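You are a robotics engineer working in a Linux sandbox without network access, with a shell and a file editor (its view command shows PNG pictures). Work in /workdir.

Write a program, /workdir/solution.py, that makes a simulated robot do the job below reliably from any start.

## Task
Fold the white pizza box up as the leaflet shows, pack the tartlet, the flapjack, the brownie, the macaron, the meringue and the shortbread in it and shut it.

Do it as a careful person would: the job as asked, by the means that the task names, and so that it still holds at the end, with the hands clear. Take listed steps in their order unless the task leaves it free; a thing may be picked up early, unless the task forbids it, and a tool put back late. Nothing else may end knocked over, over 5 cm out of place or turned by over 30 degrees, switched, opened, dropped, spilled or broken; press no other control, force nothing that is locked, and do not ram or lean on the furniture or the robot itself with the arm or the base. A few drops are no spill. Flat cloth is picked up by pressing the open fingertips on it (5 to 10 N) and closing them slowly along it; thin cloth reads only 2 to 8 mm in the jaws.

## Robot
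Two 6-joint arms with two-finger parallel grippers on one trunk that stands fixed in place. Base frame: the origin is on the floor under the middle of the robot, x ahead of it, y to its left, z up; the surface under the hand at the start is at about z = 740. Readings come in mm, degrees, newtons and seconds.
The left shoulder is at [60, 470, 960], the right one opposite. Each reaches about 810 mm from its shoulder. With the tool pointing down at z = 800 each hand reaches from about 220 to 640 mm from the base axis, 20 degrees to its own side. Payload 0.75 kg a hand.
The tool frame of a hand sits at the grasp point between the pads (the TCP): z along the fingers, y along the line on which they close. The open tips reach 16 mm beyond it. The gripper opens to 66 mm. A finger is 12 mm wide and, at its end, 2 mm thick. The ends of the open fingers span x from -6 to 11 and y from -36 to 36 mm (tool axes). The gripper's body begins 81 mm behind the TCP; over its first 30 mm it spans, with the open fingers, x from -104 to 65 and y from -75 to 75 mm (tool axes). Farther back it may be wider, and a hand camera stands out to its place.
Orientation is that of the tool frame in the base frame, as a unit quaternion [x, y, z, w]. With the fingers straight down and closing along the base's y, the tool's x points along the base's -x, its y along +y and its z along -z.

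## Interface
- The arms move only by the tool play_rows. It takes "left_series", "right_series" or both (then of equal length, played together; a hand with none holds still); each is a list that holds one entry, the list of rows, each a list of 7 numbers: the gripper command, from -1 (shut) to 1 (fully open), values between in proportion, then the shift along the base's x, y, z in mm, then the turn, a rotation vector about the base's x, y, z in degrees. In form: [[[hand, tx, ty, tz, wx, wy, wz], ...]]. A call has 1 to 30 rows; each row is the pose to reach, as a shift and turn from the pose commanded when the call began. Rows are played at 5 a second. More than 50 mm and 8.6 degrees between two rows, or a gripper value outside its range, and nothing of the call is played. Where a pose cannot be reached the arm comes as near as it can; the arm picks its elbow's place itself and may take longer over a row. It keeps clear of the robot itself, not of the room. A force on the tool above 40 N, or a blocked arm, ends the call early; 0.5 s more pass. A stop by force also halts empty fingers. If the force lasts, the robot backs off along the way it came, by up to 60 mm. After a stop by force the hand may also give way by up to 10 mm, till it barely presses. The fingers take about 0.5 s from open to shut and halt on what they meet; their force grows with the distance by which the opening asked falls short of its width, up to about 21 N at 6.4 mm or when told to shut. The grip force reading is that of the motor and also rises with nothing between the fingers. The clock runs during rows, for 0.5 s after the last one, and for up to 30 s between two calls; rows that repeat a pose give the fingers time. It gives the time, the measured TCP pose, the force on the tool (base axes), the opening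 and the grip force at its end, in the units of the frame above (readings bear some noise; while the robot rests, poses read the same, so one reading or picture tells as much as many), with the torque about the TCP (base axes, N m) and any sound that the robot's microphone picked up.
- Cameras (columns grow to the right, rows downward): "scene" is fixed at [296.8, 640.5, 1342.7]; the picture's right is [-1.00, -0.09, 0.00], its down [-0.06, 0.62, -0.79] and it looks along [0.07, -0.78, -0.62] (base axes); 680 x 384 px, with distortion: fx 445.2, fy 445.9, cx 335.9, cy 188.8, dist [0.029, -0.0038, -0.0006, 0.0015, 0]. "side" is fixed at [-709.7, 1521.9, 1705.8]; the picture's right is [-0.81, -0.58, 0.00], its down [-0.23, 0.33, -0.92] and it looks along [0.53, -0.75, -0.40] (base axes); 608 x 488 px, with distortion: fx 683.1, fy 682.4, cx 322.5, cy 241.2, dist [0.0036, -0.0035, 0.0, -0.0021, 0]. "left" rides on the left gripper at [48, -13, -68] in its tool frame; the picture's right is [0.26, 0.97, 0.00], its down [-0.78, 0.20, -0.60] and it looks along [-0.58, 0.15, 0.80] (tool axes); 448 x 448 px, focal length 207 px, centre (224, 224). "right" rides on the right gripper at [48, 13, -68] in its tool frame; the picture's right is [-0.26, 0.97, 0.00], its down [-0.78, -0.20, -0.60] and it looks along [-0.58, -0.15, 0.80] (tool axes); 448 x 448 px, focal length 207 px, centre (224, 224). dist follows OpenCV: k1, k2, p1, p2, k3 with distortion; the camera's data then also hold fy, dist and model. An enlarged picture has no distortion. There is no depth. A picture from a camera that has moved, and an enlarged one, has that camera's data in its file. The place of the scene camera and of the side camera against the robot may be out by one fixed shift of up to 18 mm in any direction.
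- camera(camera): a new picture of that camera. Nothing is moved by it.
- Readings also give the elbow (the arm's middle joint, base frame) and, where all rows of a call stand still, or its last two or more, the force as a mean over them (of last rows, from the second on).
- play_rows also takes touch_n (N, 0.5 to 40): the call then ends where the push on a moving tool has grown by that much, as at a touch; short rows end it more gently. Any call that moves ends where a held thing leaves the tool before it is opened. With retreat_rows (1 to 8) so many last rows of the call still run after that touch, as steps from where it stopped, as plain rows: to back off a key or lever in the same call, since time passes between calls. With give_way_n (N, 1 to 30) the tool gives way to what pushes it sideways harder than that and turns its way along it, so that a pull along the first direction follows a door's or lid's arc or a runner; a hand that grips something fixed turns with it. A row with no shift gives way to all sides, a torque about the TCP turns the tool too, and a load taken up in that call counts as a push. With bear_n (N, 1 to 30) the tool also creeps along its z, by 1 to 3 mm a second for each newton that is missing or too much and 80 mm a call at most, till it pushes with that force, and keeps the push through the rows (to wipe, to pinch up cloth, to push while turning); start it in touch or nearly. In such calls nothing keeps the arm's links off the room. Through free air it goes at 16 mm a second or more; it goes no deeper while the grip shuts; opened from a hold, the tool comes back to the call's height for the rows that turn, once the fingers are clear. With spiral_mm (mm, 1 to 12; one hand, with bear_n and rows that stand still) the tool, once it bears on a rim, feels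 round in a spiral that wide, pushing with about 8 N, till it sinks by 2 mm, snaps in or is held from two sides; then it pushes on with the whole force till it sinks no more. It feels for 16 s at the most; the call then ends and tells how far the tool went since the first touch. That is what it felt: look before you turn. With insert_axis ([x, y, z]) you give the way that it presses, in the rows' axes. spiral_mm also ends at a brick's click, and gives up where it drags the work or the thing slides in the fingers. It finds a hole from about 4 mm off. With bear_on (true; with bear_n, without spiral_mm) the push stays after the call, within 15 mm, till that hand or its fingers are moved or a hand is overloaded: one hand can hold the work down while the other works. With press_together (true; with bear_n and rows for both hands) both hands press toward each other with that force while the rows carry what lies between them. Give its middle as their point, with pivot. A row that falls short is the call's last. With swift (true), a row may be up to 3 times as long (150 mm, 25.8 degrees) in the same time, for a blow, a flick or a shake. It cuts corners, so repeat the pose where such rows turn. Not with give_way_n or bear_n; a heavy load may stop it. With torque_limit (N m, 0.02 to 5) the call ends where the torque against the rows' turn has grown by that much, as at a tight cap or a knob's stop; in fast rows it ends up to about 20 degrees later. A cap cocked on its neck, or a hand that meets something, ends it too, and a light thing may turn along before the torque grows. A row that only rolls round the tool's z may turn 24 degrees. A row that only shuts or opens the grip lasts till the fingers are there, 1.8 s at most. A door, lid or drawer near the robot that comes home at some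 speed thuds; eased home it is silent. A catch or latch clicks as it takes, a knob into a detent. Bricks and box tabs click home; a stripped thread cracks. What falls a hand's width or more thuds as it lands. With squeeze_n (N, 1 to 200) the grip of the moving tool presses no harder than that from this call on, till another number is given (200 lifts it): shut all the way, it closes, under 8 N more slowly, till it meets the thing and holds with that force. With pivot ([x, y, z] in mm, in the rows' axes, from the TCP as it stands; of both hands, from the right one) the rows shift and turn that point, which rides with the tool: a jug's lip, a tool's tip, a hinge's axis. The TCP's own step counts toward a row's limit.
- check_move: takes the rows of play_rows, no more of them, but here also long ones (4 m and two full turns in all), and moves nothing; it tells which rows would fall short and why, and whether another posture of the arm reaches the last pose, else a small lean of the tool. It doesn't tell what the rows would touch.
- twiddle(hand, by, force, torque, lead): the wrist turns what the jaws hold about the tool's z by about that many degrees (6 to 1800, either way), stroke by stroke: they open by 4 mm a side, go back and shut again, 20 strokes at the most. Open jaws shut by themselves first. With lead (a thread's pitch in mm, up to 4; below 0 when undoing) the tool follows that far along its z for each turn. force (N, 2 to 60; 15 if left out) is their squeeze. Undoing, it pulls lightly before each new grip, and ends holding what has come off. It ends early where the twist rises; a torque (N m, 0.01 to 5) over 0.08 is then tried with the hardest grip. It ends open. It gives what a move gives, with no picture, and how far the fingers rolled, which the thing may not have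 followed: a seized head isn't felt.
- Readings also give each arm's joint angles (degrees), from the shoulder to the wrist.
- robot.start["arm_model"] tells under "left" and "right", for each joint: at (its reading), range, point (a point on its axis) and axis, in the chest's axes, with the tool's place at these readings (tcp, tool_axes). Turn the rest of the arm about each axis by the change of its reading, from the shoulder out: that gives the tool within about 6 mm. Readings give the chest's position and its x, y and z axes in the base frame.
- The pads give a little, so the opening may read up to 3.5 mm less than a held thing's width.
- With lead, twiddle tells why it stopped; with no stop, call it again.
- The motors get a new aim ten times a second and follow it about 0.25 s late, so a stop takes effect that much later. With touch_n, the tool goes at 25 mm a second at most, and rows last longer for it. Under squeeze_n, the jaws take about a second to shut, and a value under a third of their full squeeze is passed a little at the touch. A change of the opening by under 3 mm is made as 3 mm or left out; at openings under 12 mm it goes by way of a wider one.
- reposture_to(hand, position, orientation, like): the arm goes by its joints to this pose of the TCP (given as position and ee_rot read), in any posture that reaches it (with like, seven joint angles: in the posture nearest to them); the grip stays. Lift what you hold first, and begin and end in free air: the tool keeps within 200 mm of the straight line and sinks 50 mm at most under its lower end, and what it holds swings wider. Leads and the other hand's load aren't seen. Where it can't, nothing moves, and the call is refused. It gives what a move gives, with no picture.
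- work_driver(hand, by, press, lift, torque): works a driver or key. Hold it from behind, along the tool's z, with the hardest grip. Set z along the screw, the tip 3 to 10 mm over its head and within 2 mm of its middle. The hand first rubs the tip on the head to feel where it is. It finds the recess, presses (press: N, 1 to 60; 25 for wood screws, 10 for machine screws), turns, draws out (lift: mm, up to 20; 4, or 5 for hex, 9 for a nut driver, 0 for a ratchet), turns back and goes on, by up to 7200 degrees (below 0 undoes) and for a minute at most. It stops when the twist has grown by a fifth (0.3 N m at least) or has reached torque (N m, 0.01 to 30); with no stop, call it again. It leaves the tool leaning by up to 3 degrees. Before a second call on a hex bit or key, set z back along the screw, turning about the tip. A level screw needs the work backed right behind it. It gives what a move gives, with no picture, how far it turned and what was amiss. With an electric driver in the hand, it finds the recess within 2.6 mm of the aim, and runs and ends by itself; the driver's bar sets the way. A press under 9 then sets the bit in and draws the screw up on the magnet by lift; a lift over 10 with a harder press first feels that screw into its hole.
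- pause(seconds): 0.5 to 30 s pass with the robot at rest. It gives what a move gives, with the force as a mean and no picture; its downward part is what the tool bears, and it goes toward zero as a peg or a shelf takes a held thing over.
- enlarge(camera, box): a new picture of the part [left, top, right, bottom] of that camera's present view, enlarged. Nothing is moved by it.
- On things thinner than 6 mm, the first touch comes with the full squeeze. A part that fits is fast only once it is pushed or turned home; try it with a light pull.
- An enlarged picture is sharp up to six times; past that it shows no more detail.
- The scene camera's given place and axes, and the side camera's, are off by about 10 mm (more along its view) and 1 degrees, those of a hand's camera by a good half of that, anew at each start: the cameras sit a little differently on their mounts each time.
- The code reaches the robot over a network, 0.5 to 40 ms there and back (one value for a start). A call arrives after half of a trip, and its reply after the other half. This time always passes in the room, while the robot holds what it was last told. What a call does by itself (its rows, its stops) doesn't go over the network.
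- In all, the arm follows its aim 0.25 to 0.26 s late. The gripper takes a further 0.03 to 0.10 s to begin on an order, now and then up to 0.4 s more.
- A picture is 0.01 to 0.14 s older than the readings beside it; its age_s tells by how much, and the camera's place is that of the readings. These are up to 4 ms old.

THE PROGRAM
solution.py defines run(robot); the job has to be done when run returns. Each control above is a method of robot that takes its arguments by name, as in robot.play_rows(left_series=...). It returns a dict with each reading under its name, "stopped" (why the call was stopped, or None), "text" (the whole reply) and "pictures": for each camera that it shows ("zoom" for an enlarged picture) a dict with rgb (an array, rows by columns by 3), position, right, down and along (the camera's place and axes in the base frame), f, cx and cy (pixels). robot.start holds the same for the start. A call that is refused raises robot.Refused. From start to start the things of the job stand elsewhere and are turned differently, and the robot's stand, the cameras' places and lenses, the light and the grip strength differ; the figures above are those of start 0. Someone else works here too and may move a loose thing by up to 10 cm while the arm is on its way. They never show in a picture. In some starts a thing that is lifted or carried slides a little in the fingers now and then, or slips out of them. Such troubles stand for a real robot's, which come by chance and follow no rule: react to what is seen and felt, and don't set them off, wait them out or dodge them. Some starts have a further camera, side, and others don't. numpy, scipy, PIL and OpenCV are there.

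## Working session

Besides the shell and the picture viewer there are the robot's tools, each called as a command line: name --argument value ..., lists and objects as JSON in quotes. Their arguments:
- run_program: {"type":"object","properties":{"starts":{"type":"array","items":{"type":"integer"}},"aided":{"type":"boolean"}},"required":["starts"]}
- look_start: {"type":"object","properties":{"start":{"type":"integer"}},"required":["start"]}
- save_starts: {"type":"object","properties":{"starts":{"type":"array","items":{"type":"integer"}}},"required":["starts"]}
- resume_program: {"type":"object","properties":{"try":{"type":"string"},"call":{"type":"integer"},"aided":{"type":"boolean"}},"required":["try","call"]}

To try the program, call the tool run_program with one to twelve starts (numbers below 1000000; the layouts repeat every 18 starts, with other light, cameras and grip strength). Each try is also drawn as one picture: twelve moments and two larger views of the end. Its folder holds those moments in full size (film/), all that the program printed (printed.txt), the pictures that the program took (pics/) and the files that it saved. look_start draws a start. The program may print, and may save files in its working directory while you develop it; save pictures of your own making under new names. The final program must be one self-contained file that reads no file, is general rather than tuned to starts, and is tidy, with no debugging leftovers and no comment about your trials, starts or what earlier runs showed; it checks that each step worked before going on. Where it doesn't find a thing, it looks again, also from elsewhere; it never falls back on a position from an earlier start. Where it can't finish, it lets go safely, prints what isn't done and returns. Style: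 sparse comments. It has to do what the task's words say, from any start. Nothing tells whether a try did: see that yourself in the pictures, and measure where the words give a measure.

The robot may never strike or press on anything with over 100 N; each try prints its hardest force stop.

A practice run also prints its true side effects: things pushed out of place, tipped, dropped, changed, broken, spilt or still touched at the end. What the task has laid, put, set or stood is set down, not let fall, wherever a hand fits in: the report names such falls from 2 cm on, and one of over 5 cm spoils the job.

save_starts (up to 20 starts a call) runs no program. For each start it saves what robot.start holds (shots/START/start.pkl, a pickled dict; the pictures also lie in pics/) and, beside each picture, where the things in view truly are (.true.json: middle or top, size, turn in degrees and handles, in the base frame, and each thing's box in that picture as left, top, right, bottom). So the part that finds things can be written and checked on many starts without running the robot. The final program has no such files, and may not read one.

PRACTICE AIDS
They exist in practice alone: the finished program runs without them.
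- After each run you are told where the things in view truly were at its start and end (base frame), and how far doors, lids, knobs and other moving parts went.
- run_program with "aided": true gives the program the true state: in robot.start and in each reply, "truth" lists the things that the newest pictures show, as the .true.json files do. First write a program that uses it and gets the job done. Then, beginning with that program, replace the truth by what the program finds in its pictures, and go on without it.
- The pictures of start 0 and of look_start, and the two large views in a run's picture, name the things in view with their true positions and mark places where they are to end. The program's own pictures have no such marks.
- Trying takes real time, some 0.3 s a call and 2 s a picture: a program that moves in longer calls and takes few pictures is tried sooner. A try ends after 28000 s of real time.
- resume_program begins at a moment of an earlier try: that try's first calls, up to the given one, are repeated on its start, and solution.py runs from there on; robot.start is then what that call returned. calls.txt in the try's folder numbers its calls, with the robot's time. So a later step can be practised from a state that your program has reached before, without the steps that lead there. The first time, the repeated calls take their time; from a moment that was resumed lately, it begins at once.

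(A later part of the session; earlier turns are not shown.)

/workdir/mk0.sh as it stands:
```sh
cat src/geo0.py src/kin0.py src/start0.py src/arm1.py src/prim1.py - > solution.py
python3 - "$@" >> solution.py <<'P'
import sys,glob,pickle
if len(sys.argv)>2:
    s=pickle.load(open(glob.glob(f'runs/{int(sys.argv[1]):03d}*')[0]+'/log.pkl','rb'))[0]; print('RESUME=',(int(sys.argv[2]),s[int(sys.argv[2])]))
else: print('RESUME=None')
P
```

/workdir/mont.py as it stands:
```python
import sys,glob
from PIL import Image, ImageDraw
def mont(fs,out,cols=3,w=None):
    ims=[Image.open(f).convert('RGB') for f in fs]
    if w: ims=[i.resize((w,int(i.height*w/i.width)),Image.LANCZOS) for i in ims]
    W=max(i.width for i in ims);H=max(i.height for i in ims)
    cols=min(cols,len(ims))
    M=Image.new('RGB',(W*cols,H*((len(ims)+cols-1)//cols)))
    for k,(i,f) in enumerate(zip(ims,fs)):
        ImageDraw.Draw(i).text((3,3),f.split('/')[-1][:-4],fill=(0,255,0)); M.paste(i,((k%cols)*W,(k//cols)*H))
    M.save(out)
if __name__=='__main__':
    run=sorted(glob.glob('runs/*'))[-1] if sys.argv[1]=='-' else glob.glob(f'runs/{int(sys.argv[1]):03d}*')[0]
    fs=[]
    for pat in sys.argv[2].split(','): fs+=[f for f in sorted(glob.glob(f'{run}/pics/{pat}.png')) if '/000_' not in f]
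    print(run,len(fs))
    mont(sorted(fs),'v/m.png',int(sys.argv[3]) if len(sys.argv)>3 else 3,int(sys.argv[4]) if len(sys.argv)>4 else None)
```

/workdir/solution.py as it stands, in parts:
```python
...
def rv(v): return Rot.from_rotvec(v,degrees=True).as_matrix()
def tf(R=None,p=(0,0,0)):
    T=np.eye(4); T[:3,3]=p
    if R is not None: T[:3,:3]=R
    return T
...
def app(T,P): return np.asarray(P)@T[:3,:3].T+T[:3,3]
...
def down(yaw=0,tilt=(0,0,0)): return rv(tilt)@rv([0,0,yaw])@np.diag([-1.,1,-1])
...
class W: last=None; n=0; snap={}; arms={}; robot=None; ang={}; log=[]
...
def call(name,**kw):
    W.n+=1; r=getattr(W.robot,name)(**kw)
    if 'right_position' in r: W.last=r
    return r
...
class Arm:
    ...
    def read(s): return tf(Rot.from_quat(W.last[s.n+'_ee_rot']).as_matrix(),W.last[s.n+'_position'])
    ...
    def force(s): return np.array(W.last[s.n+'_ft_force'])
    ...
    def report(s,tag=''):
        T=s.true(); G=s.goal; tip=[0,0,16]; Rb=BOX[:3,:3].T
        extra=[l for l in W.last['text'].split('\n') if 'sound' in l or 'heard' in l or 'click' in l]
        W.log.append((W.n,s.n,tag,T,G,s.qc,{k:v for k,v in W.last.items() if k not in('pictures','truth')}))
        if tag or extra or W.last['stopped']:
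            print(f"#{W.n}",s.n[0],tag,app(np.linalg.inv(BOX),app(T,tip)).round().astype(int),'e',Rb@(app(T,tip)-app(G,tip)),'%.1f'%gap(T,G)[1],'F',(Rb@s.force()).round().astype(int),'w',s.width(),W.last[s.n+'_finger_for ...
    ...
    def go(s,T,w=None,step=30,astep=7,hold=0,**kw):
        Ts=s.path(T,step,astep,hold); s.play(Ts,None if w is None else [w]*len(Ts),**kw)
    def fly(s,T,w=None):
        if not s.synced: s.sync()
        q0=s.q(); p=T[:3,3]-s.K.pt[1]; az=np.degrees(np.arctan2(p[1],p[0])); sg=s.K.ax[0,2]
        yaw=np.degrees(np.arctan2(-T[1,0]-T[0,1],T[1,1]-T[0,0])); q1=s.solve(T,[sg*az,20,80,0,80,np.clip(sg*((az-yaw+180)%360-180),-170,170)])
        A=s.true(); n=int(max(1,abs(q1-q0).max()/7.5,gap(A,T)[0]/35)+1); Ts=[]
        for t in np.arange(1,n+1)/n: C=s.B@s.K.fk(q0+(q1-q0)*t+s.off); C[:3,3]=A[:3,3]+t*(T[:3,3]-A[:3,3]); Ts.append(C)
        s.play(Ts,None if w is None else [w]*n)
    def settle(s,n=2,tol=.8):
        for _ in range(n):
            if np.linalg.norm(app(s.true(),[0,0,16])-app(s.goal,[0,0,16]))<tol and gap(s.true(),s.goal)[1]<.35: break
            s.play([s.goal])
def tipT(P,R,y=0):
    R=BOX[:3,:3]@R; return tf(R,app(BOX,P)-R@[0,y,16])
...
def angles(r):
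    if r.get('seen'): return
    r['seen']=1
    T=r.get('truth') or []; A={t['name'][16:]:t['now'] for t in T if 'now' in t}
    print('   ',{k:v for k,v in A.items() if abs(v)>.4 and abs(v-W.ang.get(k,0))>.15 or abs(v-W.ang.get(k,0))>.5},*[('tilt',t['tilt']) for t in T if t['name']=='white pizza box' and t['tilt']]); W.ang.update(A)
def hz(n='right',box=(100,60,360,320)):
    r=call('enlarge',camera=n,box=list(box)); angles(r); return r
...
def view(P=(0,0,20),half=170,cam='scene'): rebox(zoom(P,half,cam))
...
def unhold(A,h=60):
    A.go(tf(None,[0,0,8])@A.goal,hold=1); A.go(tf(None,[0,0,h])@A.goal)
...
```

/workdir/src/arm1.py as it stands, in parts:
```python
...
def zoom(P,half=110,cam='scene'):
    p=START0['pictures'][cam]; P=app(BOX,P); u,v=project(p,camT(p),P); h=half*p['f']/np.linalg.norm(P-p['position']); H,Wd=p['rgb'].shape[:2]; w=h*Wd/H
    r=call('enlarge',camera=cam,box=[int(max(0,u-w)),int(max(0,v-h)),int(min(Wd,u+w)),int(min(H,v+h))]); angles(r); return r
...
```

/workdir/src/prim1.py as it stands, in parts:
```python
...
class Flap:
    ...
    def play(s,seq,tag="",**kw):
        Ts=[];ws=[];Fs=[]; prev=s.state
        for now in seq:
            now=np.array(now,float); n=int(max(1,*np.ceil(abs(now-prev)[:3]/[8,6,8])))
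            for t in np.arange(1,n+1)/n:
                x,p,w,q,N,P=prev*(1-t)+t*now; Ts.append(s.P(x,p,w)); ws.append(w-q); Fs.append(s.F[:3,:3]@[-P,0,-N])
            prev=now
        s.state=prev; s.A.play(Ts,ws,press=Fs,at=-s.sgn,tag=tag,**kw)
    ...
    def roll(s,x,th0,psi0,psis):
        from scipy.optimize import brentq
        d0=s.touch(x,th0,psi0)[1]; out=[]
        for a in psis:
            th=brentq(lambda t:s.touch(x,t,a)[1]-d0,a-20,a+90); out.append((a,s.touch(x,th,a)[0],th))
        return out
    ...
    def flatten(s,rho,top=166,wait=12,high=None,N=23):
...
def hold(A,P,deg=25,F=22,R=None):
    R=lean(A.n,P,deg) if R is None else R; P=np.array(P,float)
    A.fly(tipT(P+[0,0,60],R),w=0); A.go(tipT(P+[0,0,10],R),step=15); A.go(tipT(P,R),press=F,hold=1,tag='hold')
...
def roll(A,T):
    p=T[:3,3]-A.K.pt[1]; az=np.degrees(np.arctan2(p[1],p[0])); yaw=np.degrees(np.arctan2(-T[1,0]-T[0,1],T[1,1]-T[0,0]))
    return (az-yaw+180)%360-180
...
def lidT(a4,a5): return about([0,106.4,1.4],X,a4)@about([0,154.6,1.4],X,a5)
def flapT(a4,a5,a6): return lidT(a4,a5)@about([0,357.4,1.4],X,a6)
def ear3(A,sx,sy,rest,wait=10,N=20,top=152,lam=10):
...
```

resume_program --try "064_start0" --call 756 --aided true

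```text
start 0: the program ran to its end; ended at 1101 s after 35 calls; force stops 0; side effects: tb box is still touched; picture: runs/065_start0/film.png
truly, at the start (base frame, mm): white pizza box middle [452.0, -228.0, 741.0], turned -175.0 degrees; tartlet middle [434.0, 248.0, 753.0], turned -114.0 degrees; white pizza box inside top [452.0, -230.0, 743.0], turned -175.0 degrees; flapjack middle [395.0, 176.0, 753.0], turned -30.0 degrees; brownie middle [510.0, 208.0, 754.0], turned -123.0 degrees; macaron middle [471.0, 135.0, 754.0], turned -111.0 degrees; meringue middle [586.0, 167.0, 754.0], turned -25.0 degrees; shortbread middle [547.0, 95.0, 752.0], turned -32.0 degrees; white pizza box right front ear middle [315.0, -108.0, 741.0], turned to -0.0 degrees (shut 90.0, open 0.0); white pizza box right side middle [327.0, -240.0, 741.0], turned to 0.0 degrees (shut 90.0, open 0.0); white pizza box front wall middle [440.0, -98.0, 741.0], turned to -0.0 degrees (shut 90.0, open 0.0); small baking tray middle [490.0, 171.0, 744.0], turned -118.0 degrees; white pizza box wall top middle [437.0, -70.0, 741.0], turned to 0.0 degrees (shut 90.0, open 0.0); white pizza box inner wall middle [435.0, -44.0, 741.0], turned to 0.0 degrees (shut 90.0, open 0.0); white pizza box right back ear middle [339.0, -369.0, 741.0], turned to 0.0 degrees (shut 90.0, open 0.0); white pizza box left front ear middle [564.0, -84.0, 741.0], turned to -0.0 degrees (shut 90.0, open 0.0)
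truly, at the end (base frame, mm): white pizza box middle [424.0, -79.0, 741.0], turned 175.0 degrees; tartlet middle [434.0, 248.0, 753.0], turned -114.0 degrees; white pizza box inside top [424.0, -81.0, 743.0], turned 175.0 degrees; flapjack middle [395.0, 176.0, 753.0], turned -30.0 degrees; brownie middle [510.0, 208.0, 754.0], turned -123.0 degrees; macaron middle [471.0, 135.0, 754.0], turned -111.0 degrees; meringue middle [586.0, 167.0, 754.0], turned -25.0 degrees; shortbread middle [547.0, 95.0, 752.0], turned -32.0 degrees; white pizza box right side middle [323.0, -70.0, 766.0], turned to 88.7 degrees (shut 90.0, open 0.0); white pizza box right back ear middle [341.0, -169.0, 766.0], turned to 103.0 degrees (shut 90.0, open 0.0); white pizza box inner wall middle [433.0, 21.0, 767.0], turned to 99.8 degrees (shut 90.0, open 0.0); white pizza box front wall middle [433.0, 28.0, 766.0], turned to 89.5 degrees (shut 90.0, open 0.0); white pizza box wall top middle [433.0, 24.0, 790.0], turned to 79.2 degrees (shut 90.0, open 0.0); white pizza box left side middle [526.0, -87.0, 766.0], turned to 88.7 degrees (shut 90.0, open 0.0); white pizza box back wall middle [414.0, -209.0, 744.0], turned to 6.8 degrees (shut 90.0, open 0.0); white pizza box left back ear middle [491.0, -190.0, 766.0], turned to 86.5 degrees (shut 90.0, open 0.0)
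truly, parts that move: white pizza box right front ear turns from 90 (shut) to 0 (open) degrees: -0 at the start, -0 to -0 on the way, -0 at the end; white pizza box right side turns from 90 (shut) to 0 (open) degrees: 0 at the start, 0 to 88.7 on the way, 88.7 at the end; white pizza box front wall turns from 90 (shut) to 0 (open) degrees: -0 at the start, -0 to 89.5 on the way, 89.5 at the end; white pizza box wall top turns from 90 (shut) to 0 (open) degrees: 0 at the start, 0 to 79.3 on the way, 79.2 at the end; white pizza box inner wall turns from 90 (shut) to 0 (open) degrees: 0 at the start, 0 to 99.8 on the way, 99.8 at the end; white pizza box right back ear turns from 90 (shut) to 0 (open) degrees: 0 at the start, 0 to 172 on the way, 103 at the end; white pizza box left front ear turns from 90 (shut) to 0 (open) degrees: -0 at the start, -0 to 89.6 on the way, 89.6 at the end; white pizza box left lid wing turns from 90 (shut) to 0 (open) degrees: 96.1 at the start, 96 to 96.1 on the way, 96 at the end
anchor [-28.  -48.7]
#760 r ear3 [-76  70   7] e [0.8 1.8 1.2] 0.6 F [ 1  1 19] w 28.2 0.3 
    {'left back ear': 145.4}
    {'left back ear': 86.5}
    box [424.  -78.4] 175.2 5
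#769 l hold [13 17  1] e [ 2.7 -3.  -4.4] 0.4 F [ 3 -4 22] w 0.0 14.8 
#774 r pinch [  1 364  21] e [ 0.9 -0.2  0.4] 0.4 F [2 0 0] w 5.1 0.1 
#775 r lift [  1 350  84] e [ 1.  -0.1 -1.9] 0.2 F [ 0  1 -2] w 2.2 10.4 
    {'lid flap': 70.2, 'lid': 7.7}
    {}
    box [424.  -78.4] 175.2 5
#778 r lift [  1 319 145] e [ 0.8 -0.6 -1.8] 0.3 F [ 3  2 -2] w 2.2 10.9 
    {'lid flap': 68.9, 'lid': 13.4}
    {}
    box [424. -78.] 175.1 5
#781 r lift [  0 274 197] e [ 0.4 -1.1 -0.1] 0.3 F [ 5  3 -1] w 2.2 10.7 
    {'lid flap': 68.2, 'back wall': 34.0}
    {}
    box [424.  -78.8] 175.2 5
#784 r lift [  0 227 229] e [-0.1  0.1 -0.8] 0.4 F [ 3  2 -2] w 2.2 11.2 
    {'lid flap': 67.8, 'back wall': 47.0}
    {}
    box [424.4 -78.8] 175.3 5
#787 r back [  1 320 146] e [ 1.3 -0.2 -0.5] 0.4 F [-2 -1  0] w 2.2 10.9 
    {'back wall': 6.8}
    {}
    box [424.4 -78.8] 175.3 5
```

```bash
cd /workdir; cat >> src/prim1.py <<'E'
def behind(a4,a5,off=4,d=335,x=0,tilt=None):
    p=app(lidT(a4,a5),[x,d,-off]); p[2]=max(p[2],12); t=np.interp(a4+a5,[50,110,150],[50,15,0]) if tilt is None else tilt
    return tipT(p,rv([-t,0,0])@down(-90))
E
python3 -c "import pickle;print(sorted(pickle.load(open('runs/065_start0/log.pkl','rb'))[0])[-3:])";sh mk0.sh 65 791 <<'E'
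def main(R,L):
    big=lambda:view((0,50,120),230)
    T=behind(0,0,d=400); print(roll(R,T))
    R.fly(tf(None,[0,0,120])@T,w=0); R.go(T,tag='low'); R.go(behind(0,0),step=15,tag='under'); big()
    for seg in (np.c_[np.linspace(5,45,10),np.full(10,8)],np.c_[np.linspace(50,90,10),np.full(10,12)],np.c_[np.full(8,90),np.linspace(16,45,8)]):
        R.play([behind(*a) for a in seg],tag='push'); big(); angles(call('camera',camera='side'))
    call('pause',seconds=10)
    R.play([behind(*a) for a in np.linspace((90,45),(30,8),16)],tag='back'); big();  angles(call('camera',camera='side'))
E
grep -v RESUME= solution.py | tail -1
```

```text
[788, 789, 791]
    R.play([behind(*a) for a in np.linspace((90,45),(30,8),16)],tag='back'); big();  angles(call('camera',camera='side'))
```

resume_program --try "065_start0" --call 791 --aided true

```text
start 0: the program ran to its end; ended at 1131 s after 17 calls; force stops 0; side effects: tb box is still touched; picture: runs/066_start0/film.png
truly, at the start (base frame, mm): white pizza box middle [452.0, -228.0, 741.0], turned -175.0 degrees; tartlet middle [434.0, 248.0, 753.0], turned -114.0 degrees; white pizza box inside top [452.0, -230.0, 743.0], turned -175.0 degrees; flapjack middle [395.0, 176.0, 753.0], turned -30.0 degrees; brownie middle [510.0, 208.0, 754.0], turned -123.0 degrees; macaron middle [471.0, 135.0, 754.0], turned -111.0 degrees; meringue middle [586.0, 167.0, 754.0], turned -25.0 degrees; shortbread middle [547.0, 95.0, 752.0], turned -32.0 degrees; white pizza box right front ear middle [315.0, -108.0, 741.0], turned to -0.0 degrees (shut 90.0, open 0.0); white pizza box right side middle [327.0, -240.0, 741.0], turned to 0.0 degrees (shut 90.0, open 0.0); white pizza box front wall middle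 [440.0, -98.0, 741.0], turned to -0.0 degrees (shut 90.0, open 0.0); small baking tray middle [490.0, 171.0, 744.0], turned -118.0 degrees; white pizza box wall top middle [437.0, -70.0, 741.0], turned to 0.0 degrees (shut 90.0, open 0.0); white pizza box inner wall middle [435.0, -44.0, 741.0], turned to 0.0 degrees (shut 90.0, open 0.0); white pizza box right back ear middle [339.0, -369.0, 741.0], turned to 0.0 degrees (shut 90.0, open 0.0); white pizza box left front ear middle [564.0, -84.0, 741.0], turned to -0.0 degrees (shut 90.0, open 0.0)
truly, at the end (base frame, mm): white pizza box middle [428.0, -77.0, 741.0], turned 176.0 degrees; tartlet middle [434.0, 248.0, 753.0], turned -114.0 degrees; white pizza box inside top [428.0, -79.0, 743.0], turned 176.0 degrees; flapjack middle [395.0, 176.0, 753.0], turned -30.0 degrees; brownie middle [510.0, 208.0, 754.0], turned -123.0 degrees; macaron middle [471.0, 135.0, 754.0], turned -111.0 degrees; meringue middle [586.0, 167.0, 754.0], turned -25.0 degrees; shortbread middle [547.0, 95.0, 752.0], turned -32.0 degrees; white pizza box right side middle [326.0, -70.0, 766.0], turned to 88.7 degrees (shut 90.0, open 0.0); white pizza box right back ear middle [346.0, -169.0, 766.0], turned to 102.9 degrees (shut 90.0, open 0.0); white pizza box inner wall middle [435.0, 23.0, 767.0], turned to 99.8 degrees (shut 90.0, open 0.0); white pizza box lid flap middle [412.0, -314.0, 962.0], turned to 68.6 degrees (shut 90.0, open 0.0); white pizza box lid middle [415.0, -273.0, 859.0], turned to 17.8 degrees (shut 90.0, open 0.0); white pizza box front wall middle [436.0, 30.0, 766.0], turned to 89.5 degrees (shut 90.0, open 0.0); white pizza box wall top middle [436.0, 26.0, 790.0], turned to 79.2 degrees (shut 90.0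, open 0.0); white pizza box back wall middle [420.0, -202.0, 757.0], turned to 40.7 degrees (shut 90.0, open 0.0)
truly, parts that move: white pizza box right front ear turns from 90 (shut) to 0 (open) degrees: -0 at the start, -0 to -0 on the way, -0 at the end; white pizza box right side turns from 90 (shut) to 0 (open) degrees: 0 at the start, 0 to 88.7 on the way, 88.7 at the end; white pizza box front wall turns from 90 (shut) to 0 (open) degrees: -0 at the start, -0 to 89.5 on the way, 89.5 at the end; white pizza box wall top turns from 90 (shut) to 0 (open) degrees: 0 at the start, 0 to 79.3 on the way, 79.2 at the end; white pizza box inner wall turns from 90 (shut) to 0 (open) degrees: 0 at the start, 0 to 99.8 on the way, 99.8 at the end; white pizza box right back ear turns from 90 (shut) to 0 (open) degrees: 0 at the start, 0 to 103.1 on the way, 102.9 at the end; white pizza box left front ear turns from 90 (shut) to 0 (open) degrees: -0 at the start, -0 to -0 on the way, -0 at the end; white pizza box back wall turns from 90 (shut) to 0 (open) degrees: 0 at the start, 0 to 90.5 on the way, 40.7 at the end
-88.73101866554337
#793 r low [ -1 400  12] e [-0.5  0.3 -0.4] 0.5 F [2 0 1] w 0.0 15.1 
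#794 r under [ -1 351  10] e [-0.6 15.5 -2.3] 2.0 F [ 1 11 -2] w 0.0 14.9 
    {'lid flap': 70.5, 'lid': -3.6}
    box [424.6 -78.6] 175.3 4
#796 r push [  2 252 176] e [ 1.9 -1.7 -0.6] 0.3 F [ 0  2 -2] w 0.0 15.6 
    {'lid': 9.9, 'back wall': 43.9}
    box [425. -78.] 175.6 4
    {}
#799 r push [  2  72 228] e [ 2.2 -1.7  1.1] 0.3 F [2 1 0] w 0.0 14.9 
    {'lid': 11.4, 'back wall': 90.4}
    box [425.  -78.3] 175.6 4
    {}
#802 r push [ -5  -7 190] e [-4.9 10.8  8.9] 0.8 F [10 16  9] w 0.0 15.2 
    {'lid flap': 69.3, 'lid': 38.7}
    box [428.1 -77.2] 175.8 4
    {}
#806 r back [  1 294 126] e [ 0.9  0.6 -6.3] 0.8 F [-2 -1  1] w 0.0 14.6 
    {'lid flap': 68.6, 'lid': 17.8, 'back wall': 40.7}
    box [428.3 -77.1] 176.0 4
    {}
```

```bash
cd /workdir; python3 -c "import pickle;print(sorted(pickle.load(open('runs/066_start0/log.pkl','rb'))[0])[-3:])";sh mk0.sh 66 807 <<'E'
def main(R,L):
    def big(): view((0,0,70),170); angles(call('camera',camera='side'))
    unhold(L,90)
    Rl=rv([0,10,0])@rv([35,0,0])@down(-90)
    L.go(tipT([0,-103,75],Rl)); L.go(tipT([0,-103,58],Rl),step=10); L.settle(); L.go(tipT([0,-103,54],Rl),press=12,hold=1,tag='top')
    for seg in (np.linspace((35,10,335),(88,14,335),12),np.linspace((90,16,330),(90,35,290),8),np.linspace((90,38,280),(90,52,250),6)):
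        R.play([behind(a,b,4,d) for a,b,d in seg],tag='push'); big()
    L.go(tipT([0,-103,62],Rl)); L.go(tipT([0,-130,60],Rl)); 
    for seg in (np.linspace((90,54,245),(90,66,220),6),np.linspace((90,68,215),(90,78,205),6)):
        R.play([behind(a,b,4,d) for a,b,d in seg],tag='push'); big()
    R.go(behind(90,80,2,205),press=[0,-2,-8],hold=1,tag='press'); big()
    for y in (-112,-104,-98,-94):
        L.go(tipT([0,y,58],Rl),press=[0,3,0],hold=1,tag='tuck'); big()
    L.go(tipT([0,-130,60],Rl)); big()
E
grep -v RESUME= solution.py | tail -1
```

```text
[803, 806, 807]
    L.go(tipT([0,-130,60],Rl)); big()
```

resume_program --try "066_start0" --call 807 --aided true

```text
start 0: the program ran to its end; ended at 1156 s after 42 calls; force stops 0; side effects: tb box lid is still touched; picture: runs/067_start0/film.png
truly, at the start (base frame, mm): white pizza box middle [452.0, -228.0, 741.0], turned -175.0 degrees; tartlet middle [434.0, 248.0, 753.0], turned -114.0 degrees; white pizza box inside top [452.0, -230.0, 743.0], turned -175.0 degrees; flapjack middle [395.0, 176.0, 753.0], turned -30.0 degrees; brownie middle [510.0, 208.0, 754.0], turned -123.0 degrees; macaron middle [471.0, 135.0, 754.0], turned -111.0 degrees; meringue middle [586.0, 167.0, 754.0], turned -25.0 degrees; shortbread middle [547.0, 95.0, 752.0], turned -32.0 degrees; white pizza box right front ear middle [315.0, -108.0, 741.0], turned to -0.0 degrees (shut 90.0, open 0.0); white pizza box right side middle [327.0, -240.0, 741.0], turned to 0.0 degrees (shut 90.0, open 0.0); white pizza box front wall middle [440.0, -98.0, 741.0], turned to -0.0 degrees (shut 90.0, open 0.0); small baking tray middle [490.0, 171.0, 744.0], turned -118.0 degrees; white pizza box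 wall top middle [437.0, -70.0, 741.0], turned to 0.0 degrees (shut 90.0, open 0.0); white pizza box inner wall middle [435.0, -44.0, 741.0], turned to 0.0 degrees (shut 90.0, open 0.0); white pizza box right back ear middle [339.0, -369.0, 741.0], turned to 0.0 degrees (shut 90.0, open 0.0); white pizza box left front ear middle [564.0, -84.0, 741.0], turned to -0.0 degrees (shut 90.0, open 0.0)
truly, at the end (base frame, mm): white pizza box middle [433.0, -90.0, 741.0], turned 173.0 degrees; tartlet middle [434.0, 248.0, 753.0], turned -114.0 degrees; white pizza box inside top [433.0, -91.0, 743.0], turned 173.0 degrees; flapjack middle [395.0, 176.0, 753.0], turned -30.0 degrees; brownie middle [510.0, 208.0, 754.0], turned -123.0 degrees; macaron middle [471.0, 135.0, 754.0], turned -111.0 degrees; meringue middle [586.0, 167.0, 754.0], turned -25.0 degrees; shortbread middle [547.0, 95.0, 752.0], turned -32.0 degrees; white pizza box lid flap middle [446.0, 20.0, 790.0], turned to 43.2 degrees (shut 90.0, open 0.0); white pizza box wall top middle [445.0, 13.0, 790.0], turned to 79.0 degrees (shut 90.0, open 0.0); white pizza box lid middle [432.0, -95.0, 796.0], turned to 87.2 degrees (shut 90.0, open 0.0); white pizza box front wall middle [445.0, 17.0, 766.0], turned to 89.5 degrees (shut 90.0, open 0.0); white pizza box inner wall middle [444.0, 10.0, 767.0], turned to 100.0 degrees (shut 90.0, open 0.0); white pizza box back wall middle [420.0, -196.0, 766.0], turned to 89.2 degrees (shut 90.0, open 0.0); white pizza box right back ear middle [346.0, -179.0, 766.0], turned to 98.4 degrees (shut 90.0, open 0.0); white pizza box right lid wing middle [338.0, -80.0, 777.0], turned to 94.0 degrees (shut 90.0, open 0.0)
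truly, parts that move: white pizza box right front ear turns from 90 (shut) to 0 (open) degrees: -0 at the start, -0 to -0 on the way, -0 at the end; white pizza box right side turns from 90 (shut) to 0 (open) degrees: 0 at the start, 0 to 88.7 on the way, 88.7 at the end; white pizza box front wall turns from 90 (shut) to 0 (open) degrees: -0 at the start, -0 to 89.9 on the way, 89.5 at the end; white pizza box wall top turns from 90 (shut) to 0 (open) degrees: 0 at the start, 0 to 79.2 on the way, 79 at the end; white pizza box inner wall turns from 90 (shut) to 0 (open) degrees: 0 at the start, 0 to 100 on the way, 100 at the end; white pizza box right back ear turns from 90 (shut) to 0 (open) degrees: 0 at the start, 0 to 103 on the way, 98.4 at the end; white pizza box left front ear turns from 90 (shut) to 0 (open) degrees: -0 at the start, -0 to -0 on the way, -0 at the end; white pizza box left side turns from 90 (shut) to 0 (open) degrees: 88.7 at the start, 88.7 to 88.7 on the way, 88.7 at the end
#814 l top [   1 -105   49] e [ 1.4 -1.7 -4.5] 0.6 F [ 2 -2 10] w 0.0 15.3 
#815 r push [  1  74 228] e [ 0.6 -1.9  1.1] 0.5 F [2 2 0] w 0.0 14.9 
    {'front wall': 89.9, 'lid': 27.0}
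    box [426.6 -76.1] 176.0 3
    {}
#818 r push [ -3  35 164] e [-2.6  2.1  0.8] 0.5 F [2 3 0] w 0.0 15.2 
    {'lid': 32.5}
    box [426.6 -76.1] 176.0 3
    {}
#821 r push [ -1  32 116] e [-1.4 -2.1  3.3] 0.6 F [1 2 2] w 0.0 15.3 
    {'lid': 49.1, 'back wall': 90.5}
    box [426.7 -76.1] 176.0 3
    {}
#826 r push [ 1 47 84] e [ 1.3 -1.9  2.5] 0.3 F [-1 -2  2] w 0.0 15.4 
    {'lid': 61.8, 'front wall': 89.5}
    box [426.7 -76.1] 176.0 3
    {}
#829 r push [ 2 57 65] e [ 1.8 -1.  -0.3] 0.2 F [ 0 -1  3] w 0.0 15.6 
    {'lid': 74.4, 'left back ear': 89.9}
    box [426.7 -76.4] 176.0 3
    {}
#832 r press [ 2 57 57] e [ 2.2 -0.2 -4.3] 0.2 F [2 1 5] w 0.0 15.5 
    {'lid flap': 65.7, 'lid': 82.6}
    box [426.7 -76.4] 176.0 3
    {}
#835 l tuck [   5 -106   57] e [ 5.2  5.7 -0.8] 0.8 F [ 3 -4  4] w 0.0 14.0 
    {'lid flap': 61.2, 'lid': 83.7}
    box [426.7 -77.4] 176.0 3
    {}
#838 l tuck [   0 -103   57] e [-0.3  0.8 -1. ] 0.4 F [ 4 -6  3] w 0.0 14.9 
    {'lid flap': 56.7, 'lid': 84.5}
    box [429.  -81.1] 175.1 3
    {}
#841 l tuck [  -2 -101   57] e [-2.2 -3.1 -1.1] 0.2 F [ 4 -7  1] w 0.0 15.1 
    {'lid flap': 51.9, 'lid': 85.4}
    box [431.7 -85.1] 173.8 3
    {}
#844 l tuck [ -1 -95  58] e [-1.  -0.5 -0.4] 0.4 F [ 5 -6  2] w 0.0 14.4 
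    {'lid flap': 40.9, 'lid': 88.1, 'back wall': 88.4, 'right back ear': 98.5, 'left back ear': 89.5}
    box [432.7 -89.4] 173.2 3
    {}
    {'lid flap': 43.1, 'lid': 87.2, 'back wall': 89.2}
    box [432.7 -89.7] 173.2 3
    {}
```

```bash
cd /workdir; python3 -c "
from mont import mont;import glob
f=sorted(glob.glob('runs/067_start0/pics/*zoom.png'));print(len(f))
mont([f[i] for i in (-9,-8,-7,-6,-5,-1)],'v/m.png',3,500)"
```

```text
12
```

View /workdir/v/m.png

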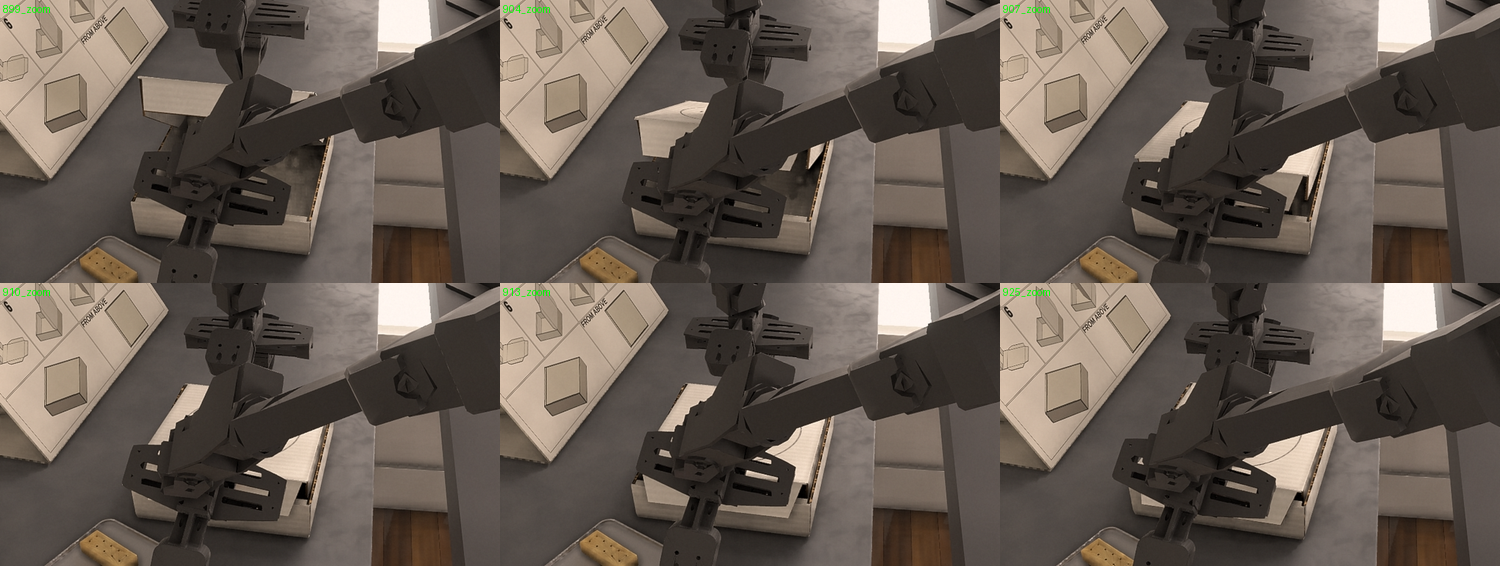

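```bash
cd /workdir; sh mk0.sh 66 807 <<'E'
def main(R,L):
    def big(): angles(call('enlarge',camera='side',box=[300,200,500,360]))
    unhold(L,90)
    Rl=rv([0,10,0])@rv([33,0,0])@down(-90); y=-98
    L.go(tipT([0,y,75],Rl)); L.go(tipT([0,y,60],Rl),step=10); L.settle(); L.go(tipT([0,y,54],Rl),press=14,hold=1,tag='top')
    for seg in (np.linspace((35,10,335),(88,14,335),12),np.linspace((90,16,330),(90,35,290),8),np.linspace((90,38,280),(90,64,255),8)):
        R.play([behind(a,b,4,d) for a,b,d in seg],tag='push')
    big()
    for a,F in ((72,2),(78,5),(82,8),(85,11)):
        R.go(behind(90,a,2,250),press=[0,-1,-F],step=8,hold=1,tag='press'); big(); L.report('post')
    L.go(tipT([0,y-8,62],Rl)); L.go(tipT([0,-135,80],Rl)); big()
    R.go(behind(90,90,2,250),press=[0,-1,-12],step=8,hold=1,tag='press'); big()
    call('pause',seconds=10)
    R.go(behind(90,80,2,250),step=5); R.go(behind(90,90,90,250)); big(); call('pause',seconds=20); big(); view((0,0,30),150)
E
grep -v RESUME= solution.py | tail -1
```

```text
    R.go(behind(90,80,2,250),step=5); R.go(behind(90,90,90,250)); big(); call('pause',seconds=20); big(); view((0,0,30),150)
```

resume_program --try "066_start0" --call 807 --aided true

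```text
start 0: the program ran to its end; ended at 1187 s after 31 calls; force stops 1, the hardest at 41 N; side effects: tb box lid is still touched; picture: runs/068_start0/film.png
truly, at the start (base frame, mm): white pizza box middle [452.0, -228.0, 741.0], turned -175.0 degrees; tartlet middle [434.0, 248.0, 753.0], turned -114.0 degrees; white pizza box inside top [452.0, -230.0, 743.0], turned -175.0 degrees; flapjack middle [395.0, 176.0, 753.0], turned -30.0 degrees; brownie middle [510.0, 208.0, 754.0], turned -123.0 degrees; macaron middle [471.0, 135.0, 754.0], turned -111.0 degrees; meringue middle [586.0, 167.0, 754.0], turned -25.0 degrees; shortbread middle [547.0, 95.0, 752.0], turned -32.0 degrees; white pizza box right front ear middle [315.0, -108.0, 741.0], turned to -0.0 degrees (shut 90.0, open 0.0); white pizza box right side middle [327.0, -240.0, 741.0], turned to 0.0 degrees (shut 90.0, open 0.0); white pizza box front wall middle [440.0, -98.0, 741.0], turned to -0.0 degrees (shut 90.0, open 0.0); small baking tray middle [490.0, 171.0, 744.0], turned -118.0 degrees; white pizza box wall top middle [437.0, -70.0, 741.0], turned to 0.0 degrees (shut 90.0, open 0.0); white pizza box inner wall middle [435.0, -44.0, 741.0], turned to 0.0 degrees (shut 90.0, open 0.0); white pizza box right back ear middle [339.0, -369.0, 741.0], turned to 0.0 degrees (shut 90.0, open 0.0); white pizza box left front ear middle [564.0, -84.0, 741.0], turned to -0.0 degrees (shut 90.0, open 0.0)
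truly, at the end (base frame, mm): white pizza box middle [431.0, -72.0, 741.0], turned 175.0 degrees; tartlet middle [434.0, 248.0, 753.0], turned -114.0 degrees; flapjack middle [395.0, 176.0, 753.0], turned -30.0 degrees; brownie middle [510.0, 208.0, 754.0], turned -123.0 degrees; macaron middle [471.0, 135.0, 754.0], turned -111.0 degrees; meringue middle [586.0, 167.0, 754.0], turned -25.0 degrees; shortbread middle [547.0, 95.0, 752.0], turned -32.0 degrees; white pizza box lid middle [427.0, -113.0, 857.0], turned to 59.0 degrees (shut 90.0, open 0.0); white pizza box lid flap middle [435.0, -20.0, 921.0], turned to 57.9 degrees (shut 90.0, open 0.0); white pizza box wall top middle [439.0, 31.0, 790.0], turned to 79.2 degrees (shut 90.0, open 0.0); white pizza box front wall middle [440.0, 34.0, 766.0], turned to 89.5 degrees (shut 90.0, open 0.0); white pizza box inner wall middle [439.0, 27.0, 767.0], turned to 99.8 degrees (shut 90.0, open 0.0); white pizza box left lid wing middle [523.0, -106.0, 846.0], turned to 95.9 degrees (shut 90.0, open 0.0); white pizza box right lid wing middle [333.0, -90.0, 846.0], turned to 94.0 degrees (shut 90.0, open 0.0); small baking tray middle [490.0, 171.0, 744.0], turned -118.0 degrees; white pizza box back wall middle [421.0, -183.0, 765.0], turned to 78.3 degrees (shut 90.0, open 0.0)
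truly, parts that move: white pizza box right front ear turns from 90 (shut) to 0 (open) degrees: -0 at the start, -0 to 89.6 on the way, 89.6 at the end; white pizza box right side turns from 90 (shut) to 0 (open) degrees: 0 at the start, 0 to 88.7 on the way, 88.7 at the end; white pizza box front wall turns from 90 (shut) to 0 (open) degrees: -0 at the start, -0 to 90.4 on the way, 89.5 at the end; white pizza box wall top turns from 90 (shut) to 0 (open) degrees: 0 at the start, 0 to 79.2 on the way, 79.2 at the end; white pizza box inner wall turns from 90 (shut) to 0 (open) degrees: 0 at the start, 0 to 99.8 on the way, 99.8 at the end; white pizza box right back ear turns from 90 (shut) to 0 (open) degrees: 0 at the start, 0 to 102.9 on the way, 102.9 at the end; white pizza box left front ear turns from 90 (shut) to 0 (open) degrees: -0 at the start, -0 to -0 on the way, -0 at the end; white pizza box lid flap turns from 90 (shut) to 0 (open) degrees: 68.6 at the start, 42.2 to 68.6 on the way, 57.9 at the end
#814 l top [   2 -100   51] e [ 1.6 -2.5 -3.1] 0.7 F [ 2 -2 12] w 0.0 15.3 
#815 r push [  0  75 228] e [-0.4 -1.3  0.8] 0.3 F [1 2 0] w 0.0 14.9 
#816 r push [ -2  34 165] e [-2.3  0.9  1.3] 0.2 F [2 3 0] w 0.0 15.3 
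#817 r push [  1  19 100] e [1.  0.3 1.4] 0.2 F [-1  0  2] w 0.0 15.0 
    {'lid': 60.9, 'front wall': 90.4, 'back wall': 90.5}
#819 r press [ 2 17 88] e [ 2.  -0.   6.2] 0.1 F [ 3  6 14] w 0.0 14.9 
    {'lid': 66.7, 'front wall': 89.6, 'lid flap': 67.5}
#820 l post [   1 -101   51] e [ 1.2 -2.7 -3.3] 0.6 F [ 3 -5 14] w 0.0 14.7 
#821 r press [ 2 16 88] e [ 1.8  2.6 15.4] 0.1 F [12 16 24] w 0.0 15.0 
    {'front wall': 89.4, 'lid flap': 67.1}
#822 l post [   1 -101   50] e [ 0.9 -2.9 -3.6] 0.6 F [ 1 -4 11] w 0.0 14.6 
#823 r press [ 2 16 88] e [ 1.5  3.9 21.8] 0.2 F [13 17 31] w 0.0 15.4 
    {'lid flap': 66.7}
#824 l post [   1 -101   50] e [ 0.6 -3.1 -3.7] 0.6 F [ 2 -5 12] w 0.0 14.0 
#825 r press [ 1 17 89] e [ 1.4  4.9 27.5] 0.3 F [1 1 1] w 0.0 0.0 stopped in row 2 (right hand): the force on the tool passed its limit 
    {}
#826 l post [   1 -101   51] e [ 1.1 -3.2 -3.3] 0.7 F [ 2 -2  4] w 0.0 14.7 stopped in row 2 (right hand): the force on the tool passed its limit 
    {'lid': 66.1, 'lid flap': 57.7}
#830 r press [ 1 10 58] e [ 0.9 -0.9  4.6] 0.3 F [2 1 7] w 0.0 0.0 
    {'lid': 85.6, 'lid flap': 47.5, 'back wall': 90.6}
    {'lid': 59.3, 'lid flap': 57.8}
    {'lid': 59.0}
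    {'back wall': 78.3}
    box [431.  -72.1] 175.1 3
```

```bash
cd /workdir; python3 -c "
from mont import mont;import glob
f=sorted(glob.glob('runs/068_start0/pics/*zoom.png'));print(len(f))
mont([f[i] for i in (-10,-8,-5,-4)],'v/m.png',2,600)"
```

```text
11
```

View /workdir/v/m.png

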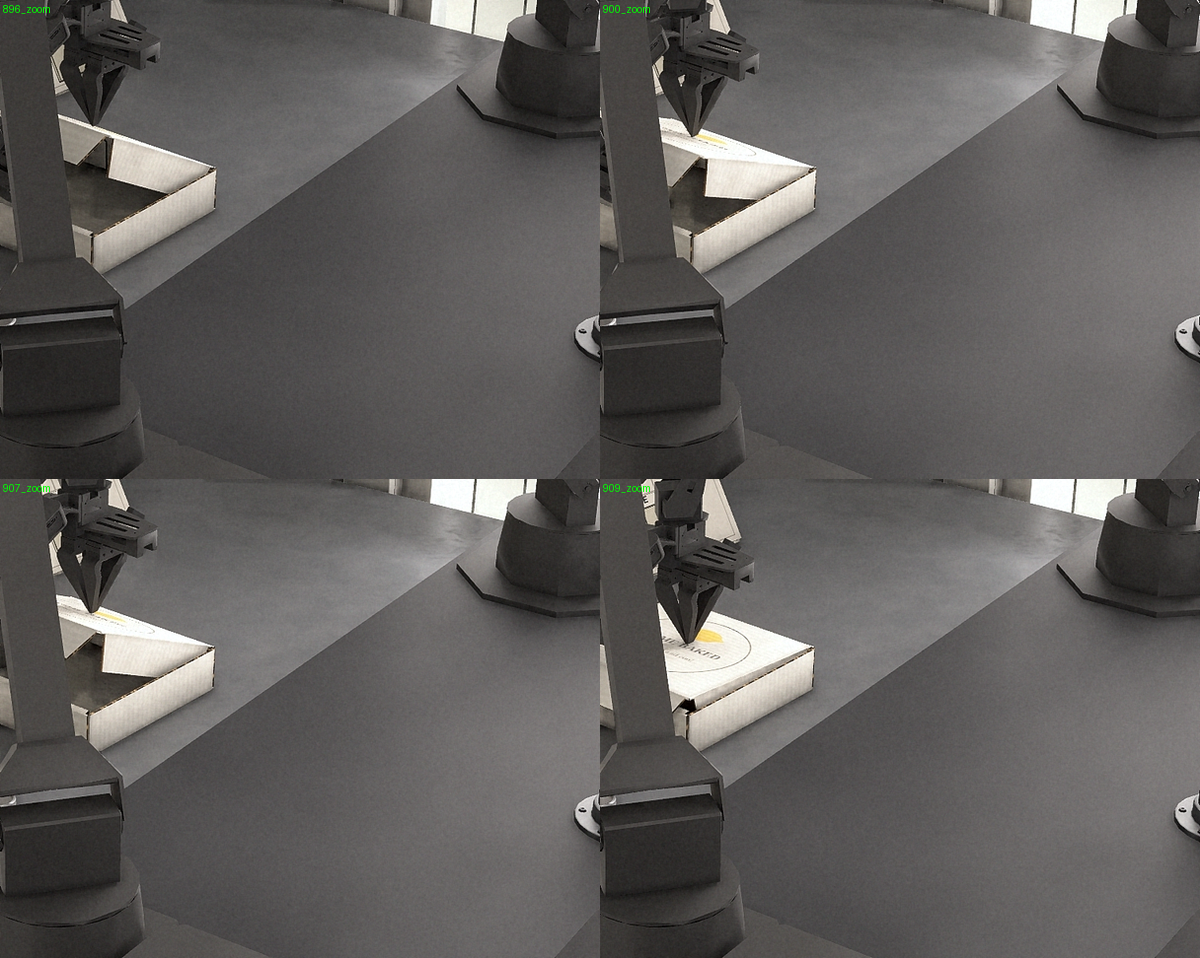

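```bash
cd /workdir; python3 - <<'E'
s=open('src/prim1.py').read()
s=s.replace("p[2]=max(p[2],12); t=np.interp(a4+a5,[50,110,150],[50,15,0])","p[2]=max(p[2],6); t=np.interp(a4+a5,[50,110,150],[46,20,10])")
s+='''def raise_lid(R,L):
    Rl=rv([0,12,0])@rv([35,0,0])@down(-90)
    hold(L,(10,0,5),F=22,R=Rl)
    a6=W.ang['lid flap']
    def G(a,d=357.4+20): return tipT(app(flapT(a,0,a6),[0,d,1.4]),rv([min(a+a6-90,50),0,0])@down(180))
    R.fly(G(0,440),w=30); R.go(G(0),step=15); R.settle(); R.play([G(0)]*6,[0]*6,tag='pinch',squeeze_n=10)
    R.play([G(t) for t in np.linspace(3,56,18)],tag='lift'); call('pause',seconds=8)
    R.play([G(t) for t in np.linspace(54,36,5)],tag='back'); R.play([G(36)]*3,[60]*3,squeeze_n=200); R.go(G(36,440),step=15); hz()
    T=behind(0,0,d=400); R.fly(tf(None,[0,0,120])@T,w=0); R.go(T,tag='low'); R.go(behind(0,0),step=15,tag='under')
    for seg in (np.linspace((5,8),(90,12),20),np.linspace((90,16),(90,30),4)):
        R.play([behind(*a) for a in seg],tag='push')
    call('pause',seconds=10)
    R.play([behind(*a) for a in np.linspace((90,30),(30,8),16)],tag='back'); view((0,50,120),230); unhold(L,90)
'''
open('src/prim1.py','w').write(s)
E
sh mk0.sh 64 756 <<'E'
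def main(R,L):
    def big(): angles(call('enlarge',camera='side',box=[260,200,460,360]))
    ear3(R,-1,1,67); view((0,200,20),250)
    f=Flap(R,'lid flap',(0,357.4),90,39.6,-1); f.flatten(W.ang['lid flap'],top=146,wait=4,high=70); view((0,200,20),250)
    raise_lid(R,L)
    Rl=rv([0,10,0])@rv([30,0,0])@down(-90); y=-99
    L.go(tipT([0,y,75],Rl)); L.go(tipT([0,y,60],Rl),step=10); L.settle(); L.go(tipT([0,y,54],Rl),press=14,hold=1,tag='top')
    for seg in (np.linspace((35,10,335),(88,14,335),12),np.linspace((90,16,330),(90,35,290),8),np.linspace((90,38,280),(90,64,240),8)):
        R.play([behind(a,b,4,d) for a,b,d in seg],tag='push')
    big()
    for a,F in ((72,2),(78,4),(82,6),(85,8)):
        R.go(behind(90,a,2,240),press=[0,-1,-F],step=8,hold=1,tag='press'); big()
        if R.force()[2]>18: return
    L.go(tipT([0,y-8,62],Rl)); L.go(tipT([0,-135,80],Rl)); big()
    R.go(behind(90,90,2,250),press=[0,-1,-12],step=8,hold=1,tag='press'); big()
    call('pause',seconds=10)
    R.go(behind(90,80,2,250),step=5); R.go(behind(90,90,90,250)); big(); call('pause',seconds=20); big(); view((0,0,30),150)
E
grep -v RESUME= solution.py | tail -1
```

```text
    R.go(behind(90,80,2,250),step=5); R.go(behind(90,90,90,250)); big(); call('pause',seconds=20); big(); view((0,0,30),150)
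```

resume_program --try "064_start0" --call 756 --aided true

```text
start 0: the program ran to its end; ended at 1173 s after 69 calls; force stops 0; side effects: tb box roll is still touched; tb box lid is still touched; picture: runs/069_start0/film.png
truly, at the start (base frame, mm): white pizza box middle [452.0, -228.0, 741.0], turned -175.0 degrees; tartlet middle [434.0, 248.0, 753.0], turned -114.0 degrees; white pizza box inside top [452.0, -230.0, 743.0], turned -175.0 degrees; flapjack middle [395.0, 176.0, 753.0], turned -30.0 degrees; brownie middle [510.0, 208.0, 754.0], turned -123.0 degrees; macaron middle [471.0, 135.0, 754.0], turned -111.0 degrees; meringue middle [586.0, 167.0, 754.0], turned -25.0 degrees; shortbread middle [547.0, 95.0, 752.0], turned -32.0 degrees; white pizza box right front ear middle [315.0, -108.0, 741.0], turned to -0.0 degrees (shut 90.0, open 0.0); white pizza box right side middle [327.0, -240.0, 741.0], turned to 0.0 degrees (shut 90.0, open 0.0); white pizza box front wall middle [440.0, -98.0, 741.0], turned to -0.0 degrees (shut 90.0, open 0.0); small baking tray middle [490.0, 171.0, 744.0], turned -118.0 degrees; white pizza box wall top middle [437.0, -70.0, 741.0], turned to 0.0 degrees (shut 90.0, open 0.0); white pizza box inner wall middle [435.0, -44.0, 741.0], turned to 0.0 degrees (shut 90.0, open 0.0); white pizza box right back ear middle [339.0, -369.0, 741.0], turned to 0.0 degrees (shut 90.0, open 0.0); white pizza box left front ear middle [564.0, -84.0, 741.0], turned to -0.0 degrees (shut 90.0, open 0.0)
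truly, at the end (base frame, mm): white pizza box middle [426.0, -77.0, 741.0], turned 176.0 degrees; tartlet middle [434.0, 248.0, 753.0], turned -114.0 degrees; white pizza box inside top [425.0, -79.0, 743.0], turned 176.0 degrees; flapjack middle [395.0, 176.0, 753.0], turned -30.0 degrees; brownie middle [510.0, 208.0, 754.0], turned -123.0 degrees; macaron middle [471.0, 135.0, 754.0], turned -111.0 degrees; meringue middle [586.0, 167.0, 754.0], turned -25.0 degrees; shortbread middle [547.0, 95.0, 752.0], turned -32.0 degrees; white pizza box wall top middle [434.0, 25.0, 790.0], turned to 79.0 degrees (shut 90.0, open 0.0); white pizza box lid flap middle [433.0, 18.0, 810.0], turned to 94.9 degrees (shut 90.0, open 0.0); white pizza box lid middle [425.0, -83.0, 810.0], turned to 77.6 degrees (shut 90.0, open 0.0); white pizza box front wall middle [434.0, 29.0, 766.0], turned to 90.3 degrees (shut 90.0, open 0.0); white pizza box back wall middle [417.0, -183.0, 766.0], turned to 91.0 degrees (shut 90.0, open 0.0); white pizza box right lid wing middle [330.0, -69.0, 792.0], turned to 94.0 degrees (shut 90.0, open 0.0); white pizza box left lid wing middle [520.0, -84.0, 792.0], turned to 95.9 degrees (shut 90.0, open 0.0); white pizza box right back ear middle [343.0, -168.0, 766.0], turned to 102.9 degrees (shut 90.0, open 0.0)
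truly, parts that move: white pizza box right front ear turns from 90 (shut) to 0 (open) degrees: -0 at the start, -0 to 89.6 on the way, 89.6 at the end; white pizza box right side turns from 90 (shut) to 0 (open) degrees: 0 at the start, 0 to 88.7 on the way, 88.7 at the end; white pizza box front wall turns from 90 (shut) to 0 (open) degrees: -0 at the start, -0 to 90.5 on the way, 90.3 at the end; white pizza box wall top turns from 90 (shut) to 0 (open) degrees: 0 at the start, 0 to 79.3 on the way, 79 at the end; white pizza box inner wall turns from 90 (shut) to 0 (open) degrees: 0 at the start, 0 to 99.8 on the way, 99.8 at the end; white pizza box right back ear turns from 90 (shut) to 0 (open) degrees: 0 at the start, 0 to 103.1 on the way, 102.9 at the end; white pizza box left front ear turns from 90 (shut) to 0 (open) degrees: -0 at the start, -0 to -0 on the way, -0 at the end; white pizza box back wall turns from 90 (shut) to 0 (open) degrees: 0 at the start, -0.1 to 91 on the way, 91 at the end
anchor [-28.  -48.7]
#760 r ear3 [-75  72   7] e [1.7 3.3 1.3] 0.9 F [ 2  3 20] w 29.8 0.3 
    {'left back ear': 140.3}
    {'left back ear': 83.3}
    box [424.7 -75.8] 175.3 5
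#771 r over [  3 340  18] e [ 2.9  0.4 -0.8] 0.6 F [ 4  1 21] w 51.2 0.0 
    {'lid flap': 93.7}
#773 r over [  3 335  16] e [ 2.6  0.2 -0.8] 0.4 F [ 4  2 23] w 40.0 0.1 
    {'lid flap': 112.4}
#775 r over [  3 331  13] e [ 2.5  0.9 -0.8] 0.5 F [ 3  2 23] w 30.7 0.1 
    {'lid flap': 127.1}
#777 r over [  2 327  10] e [ 2.4  0.7 -1. ] 0.6 F [ 3  2 23] w 20.2 0.0 
    {'lid flap': 149.0}
    {'lid flap': 147.2}
    {'lid flap': 85.6}
    box [425. -76.] 175.2 3
#787 l hold [12 -4  1] e [ 2.  -3.8 -3.9] 0.8 F [ 5 -8 25] w 0.0 14.5 
#792 r pinch [ -1 358  23] e [-1.3 -0.5  1.6] 0.3 F [-2  1  1] w 2.2 16.7 
#793 r lift [ -1 232 221] e [-0.6  1.2 -1. ] 0.4 F [ 1  3 -1] w 2.6 10.8 
#795 r back [ -1 299 166] e [-0.8 -0.2  0. ] 0.4 F [-2 -1  0] w 2.2 10.9 
    {'back wall': 10.7, 'lid flap': 85.0}
#800 r low [  0 400   7] e [0.3 0.3 0.7] 0.2 F [4 2 8] w 0.0 16.6 
#801 r under [ -1 336   7] e [-0.5  1.   0.6] 0.4 F [-2  2 -1] w 0.0 16.3 
#802 r push [  0  74 227] e [-0.4  0.1 -0.1] 0.1 F [ 2  3 -1] w 0.0 16.6 
#803 r push [ -2  22 208] e [-1.6  0.9 -0.3] 0.2 F [ 3  3 -2] w 0.0 16.7 
#805 r back [  1 293 132] e [ 1.4 -0.9 -0.1] 0.2 F [-1  0  1] w 0.0 16.4 
    {'lid': 12.0}
    box [425.4 -77.1] 175.4 4
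#813 l top [   4 -101   50] e [ 4.4 -2.5 -3.7] 0.9 F [ 2 -3 12] w 0.0 14.1 
#814 r push [ -1  77 225] e [-0.8  1.5 -2. ] 0.2 F [ 4  2 -1] w 0.0 16.4 
#815 r push [ -2  33 166] e [-1.7 -0.6  2.1] 0.3 F [2 2 1] w 0.0 16.7 
#816 r push [ 0 30 93] e [ 0.1 -2.2  1.4] 0.4 F [0 0 2] w 0.0 16.4 
    {'lid': 61.0, 'back wall': 90.5}
#818 r press [ 0 29 78] e [ 0.1  2.3 -1.2] 0.4 F [4 5 4] w 0.0 16.2 
    {'lid': 70.4, 'lid flap': 85.7}
#820 r press [-1 26 72] e [-0.6  2.4  1.3] 0.0 F [1 4 5] w 0.0 16.4 
    {'lid flap': 97.7, 'lid': 74.9}
#822 r press [ 0 25 67] e [-0.2  2.4  2.6] 0.0 F [ 2  7 11] w 0.0 16.6 
    {'wall top': 79.0, 'lid flap': 94.7, 'lid': 77.9, 'front wall': 90.5}
#824 r press [ 0 24 67] e [-0.4  2.8  6.9] 0.1 F [ 7 10 19] w 0.0 17.1 
    {'lid flap': 94.9, 'lid': 77.6, 'front wall': 90.3, 'back wall': 91.0}
```

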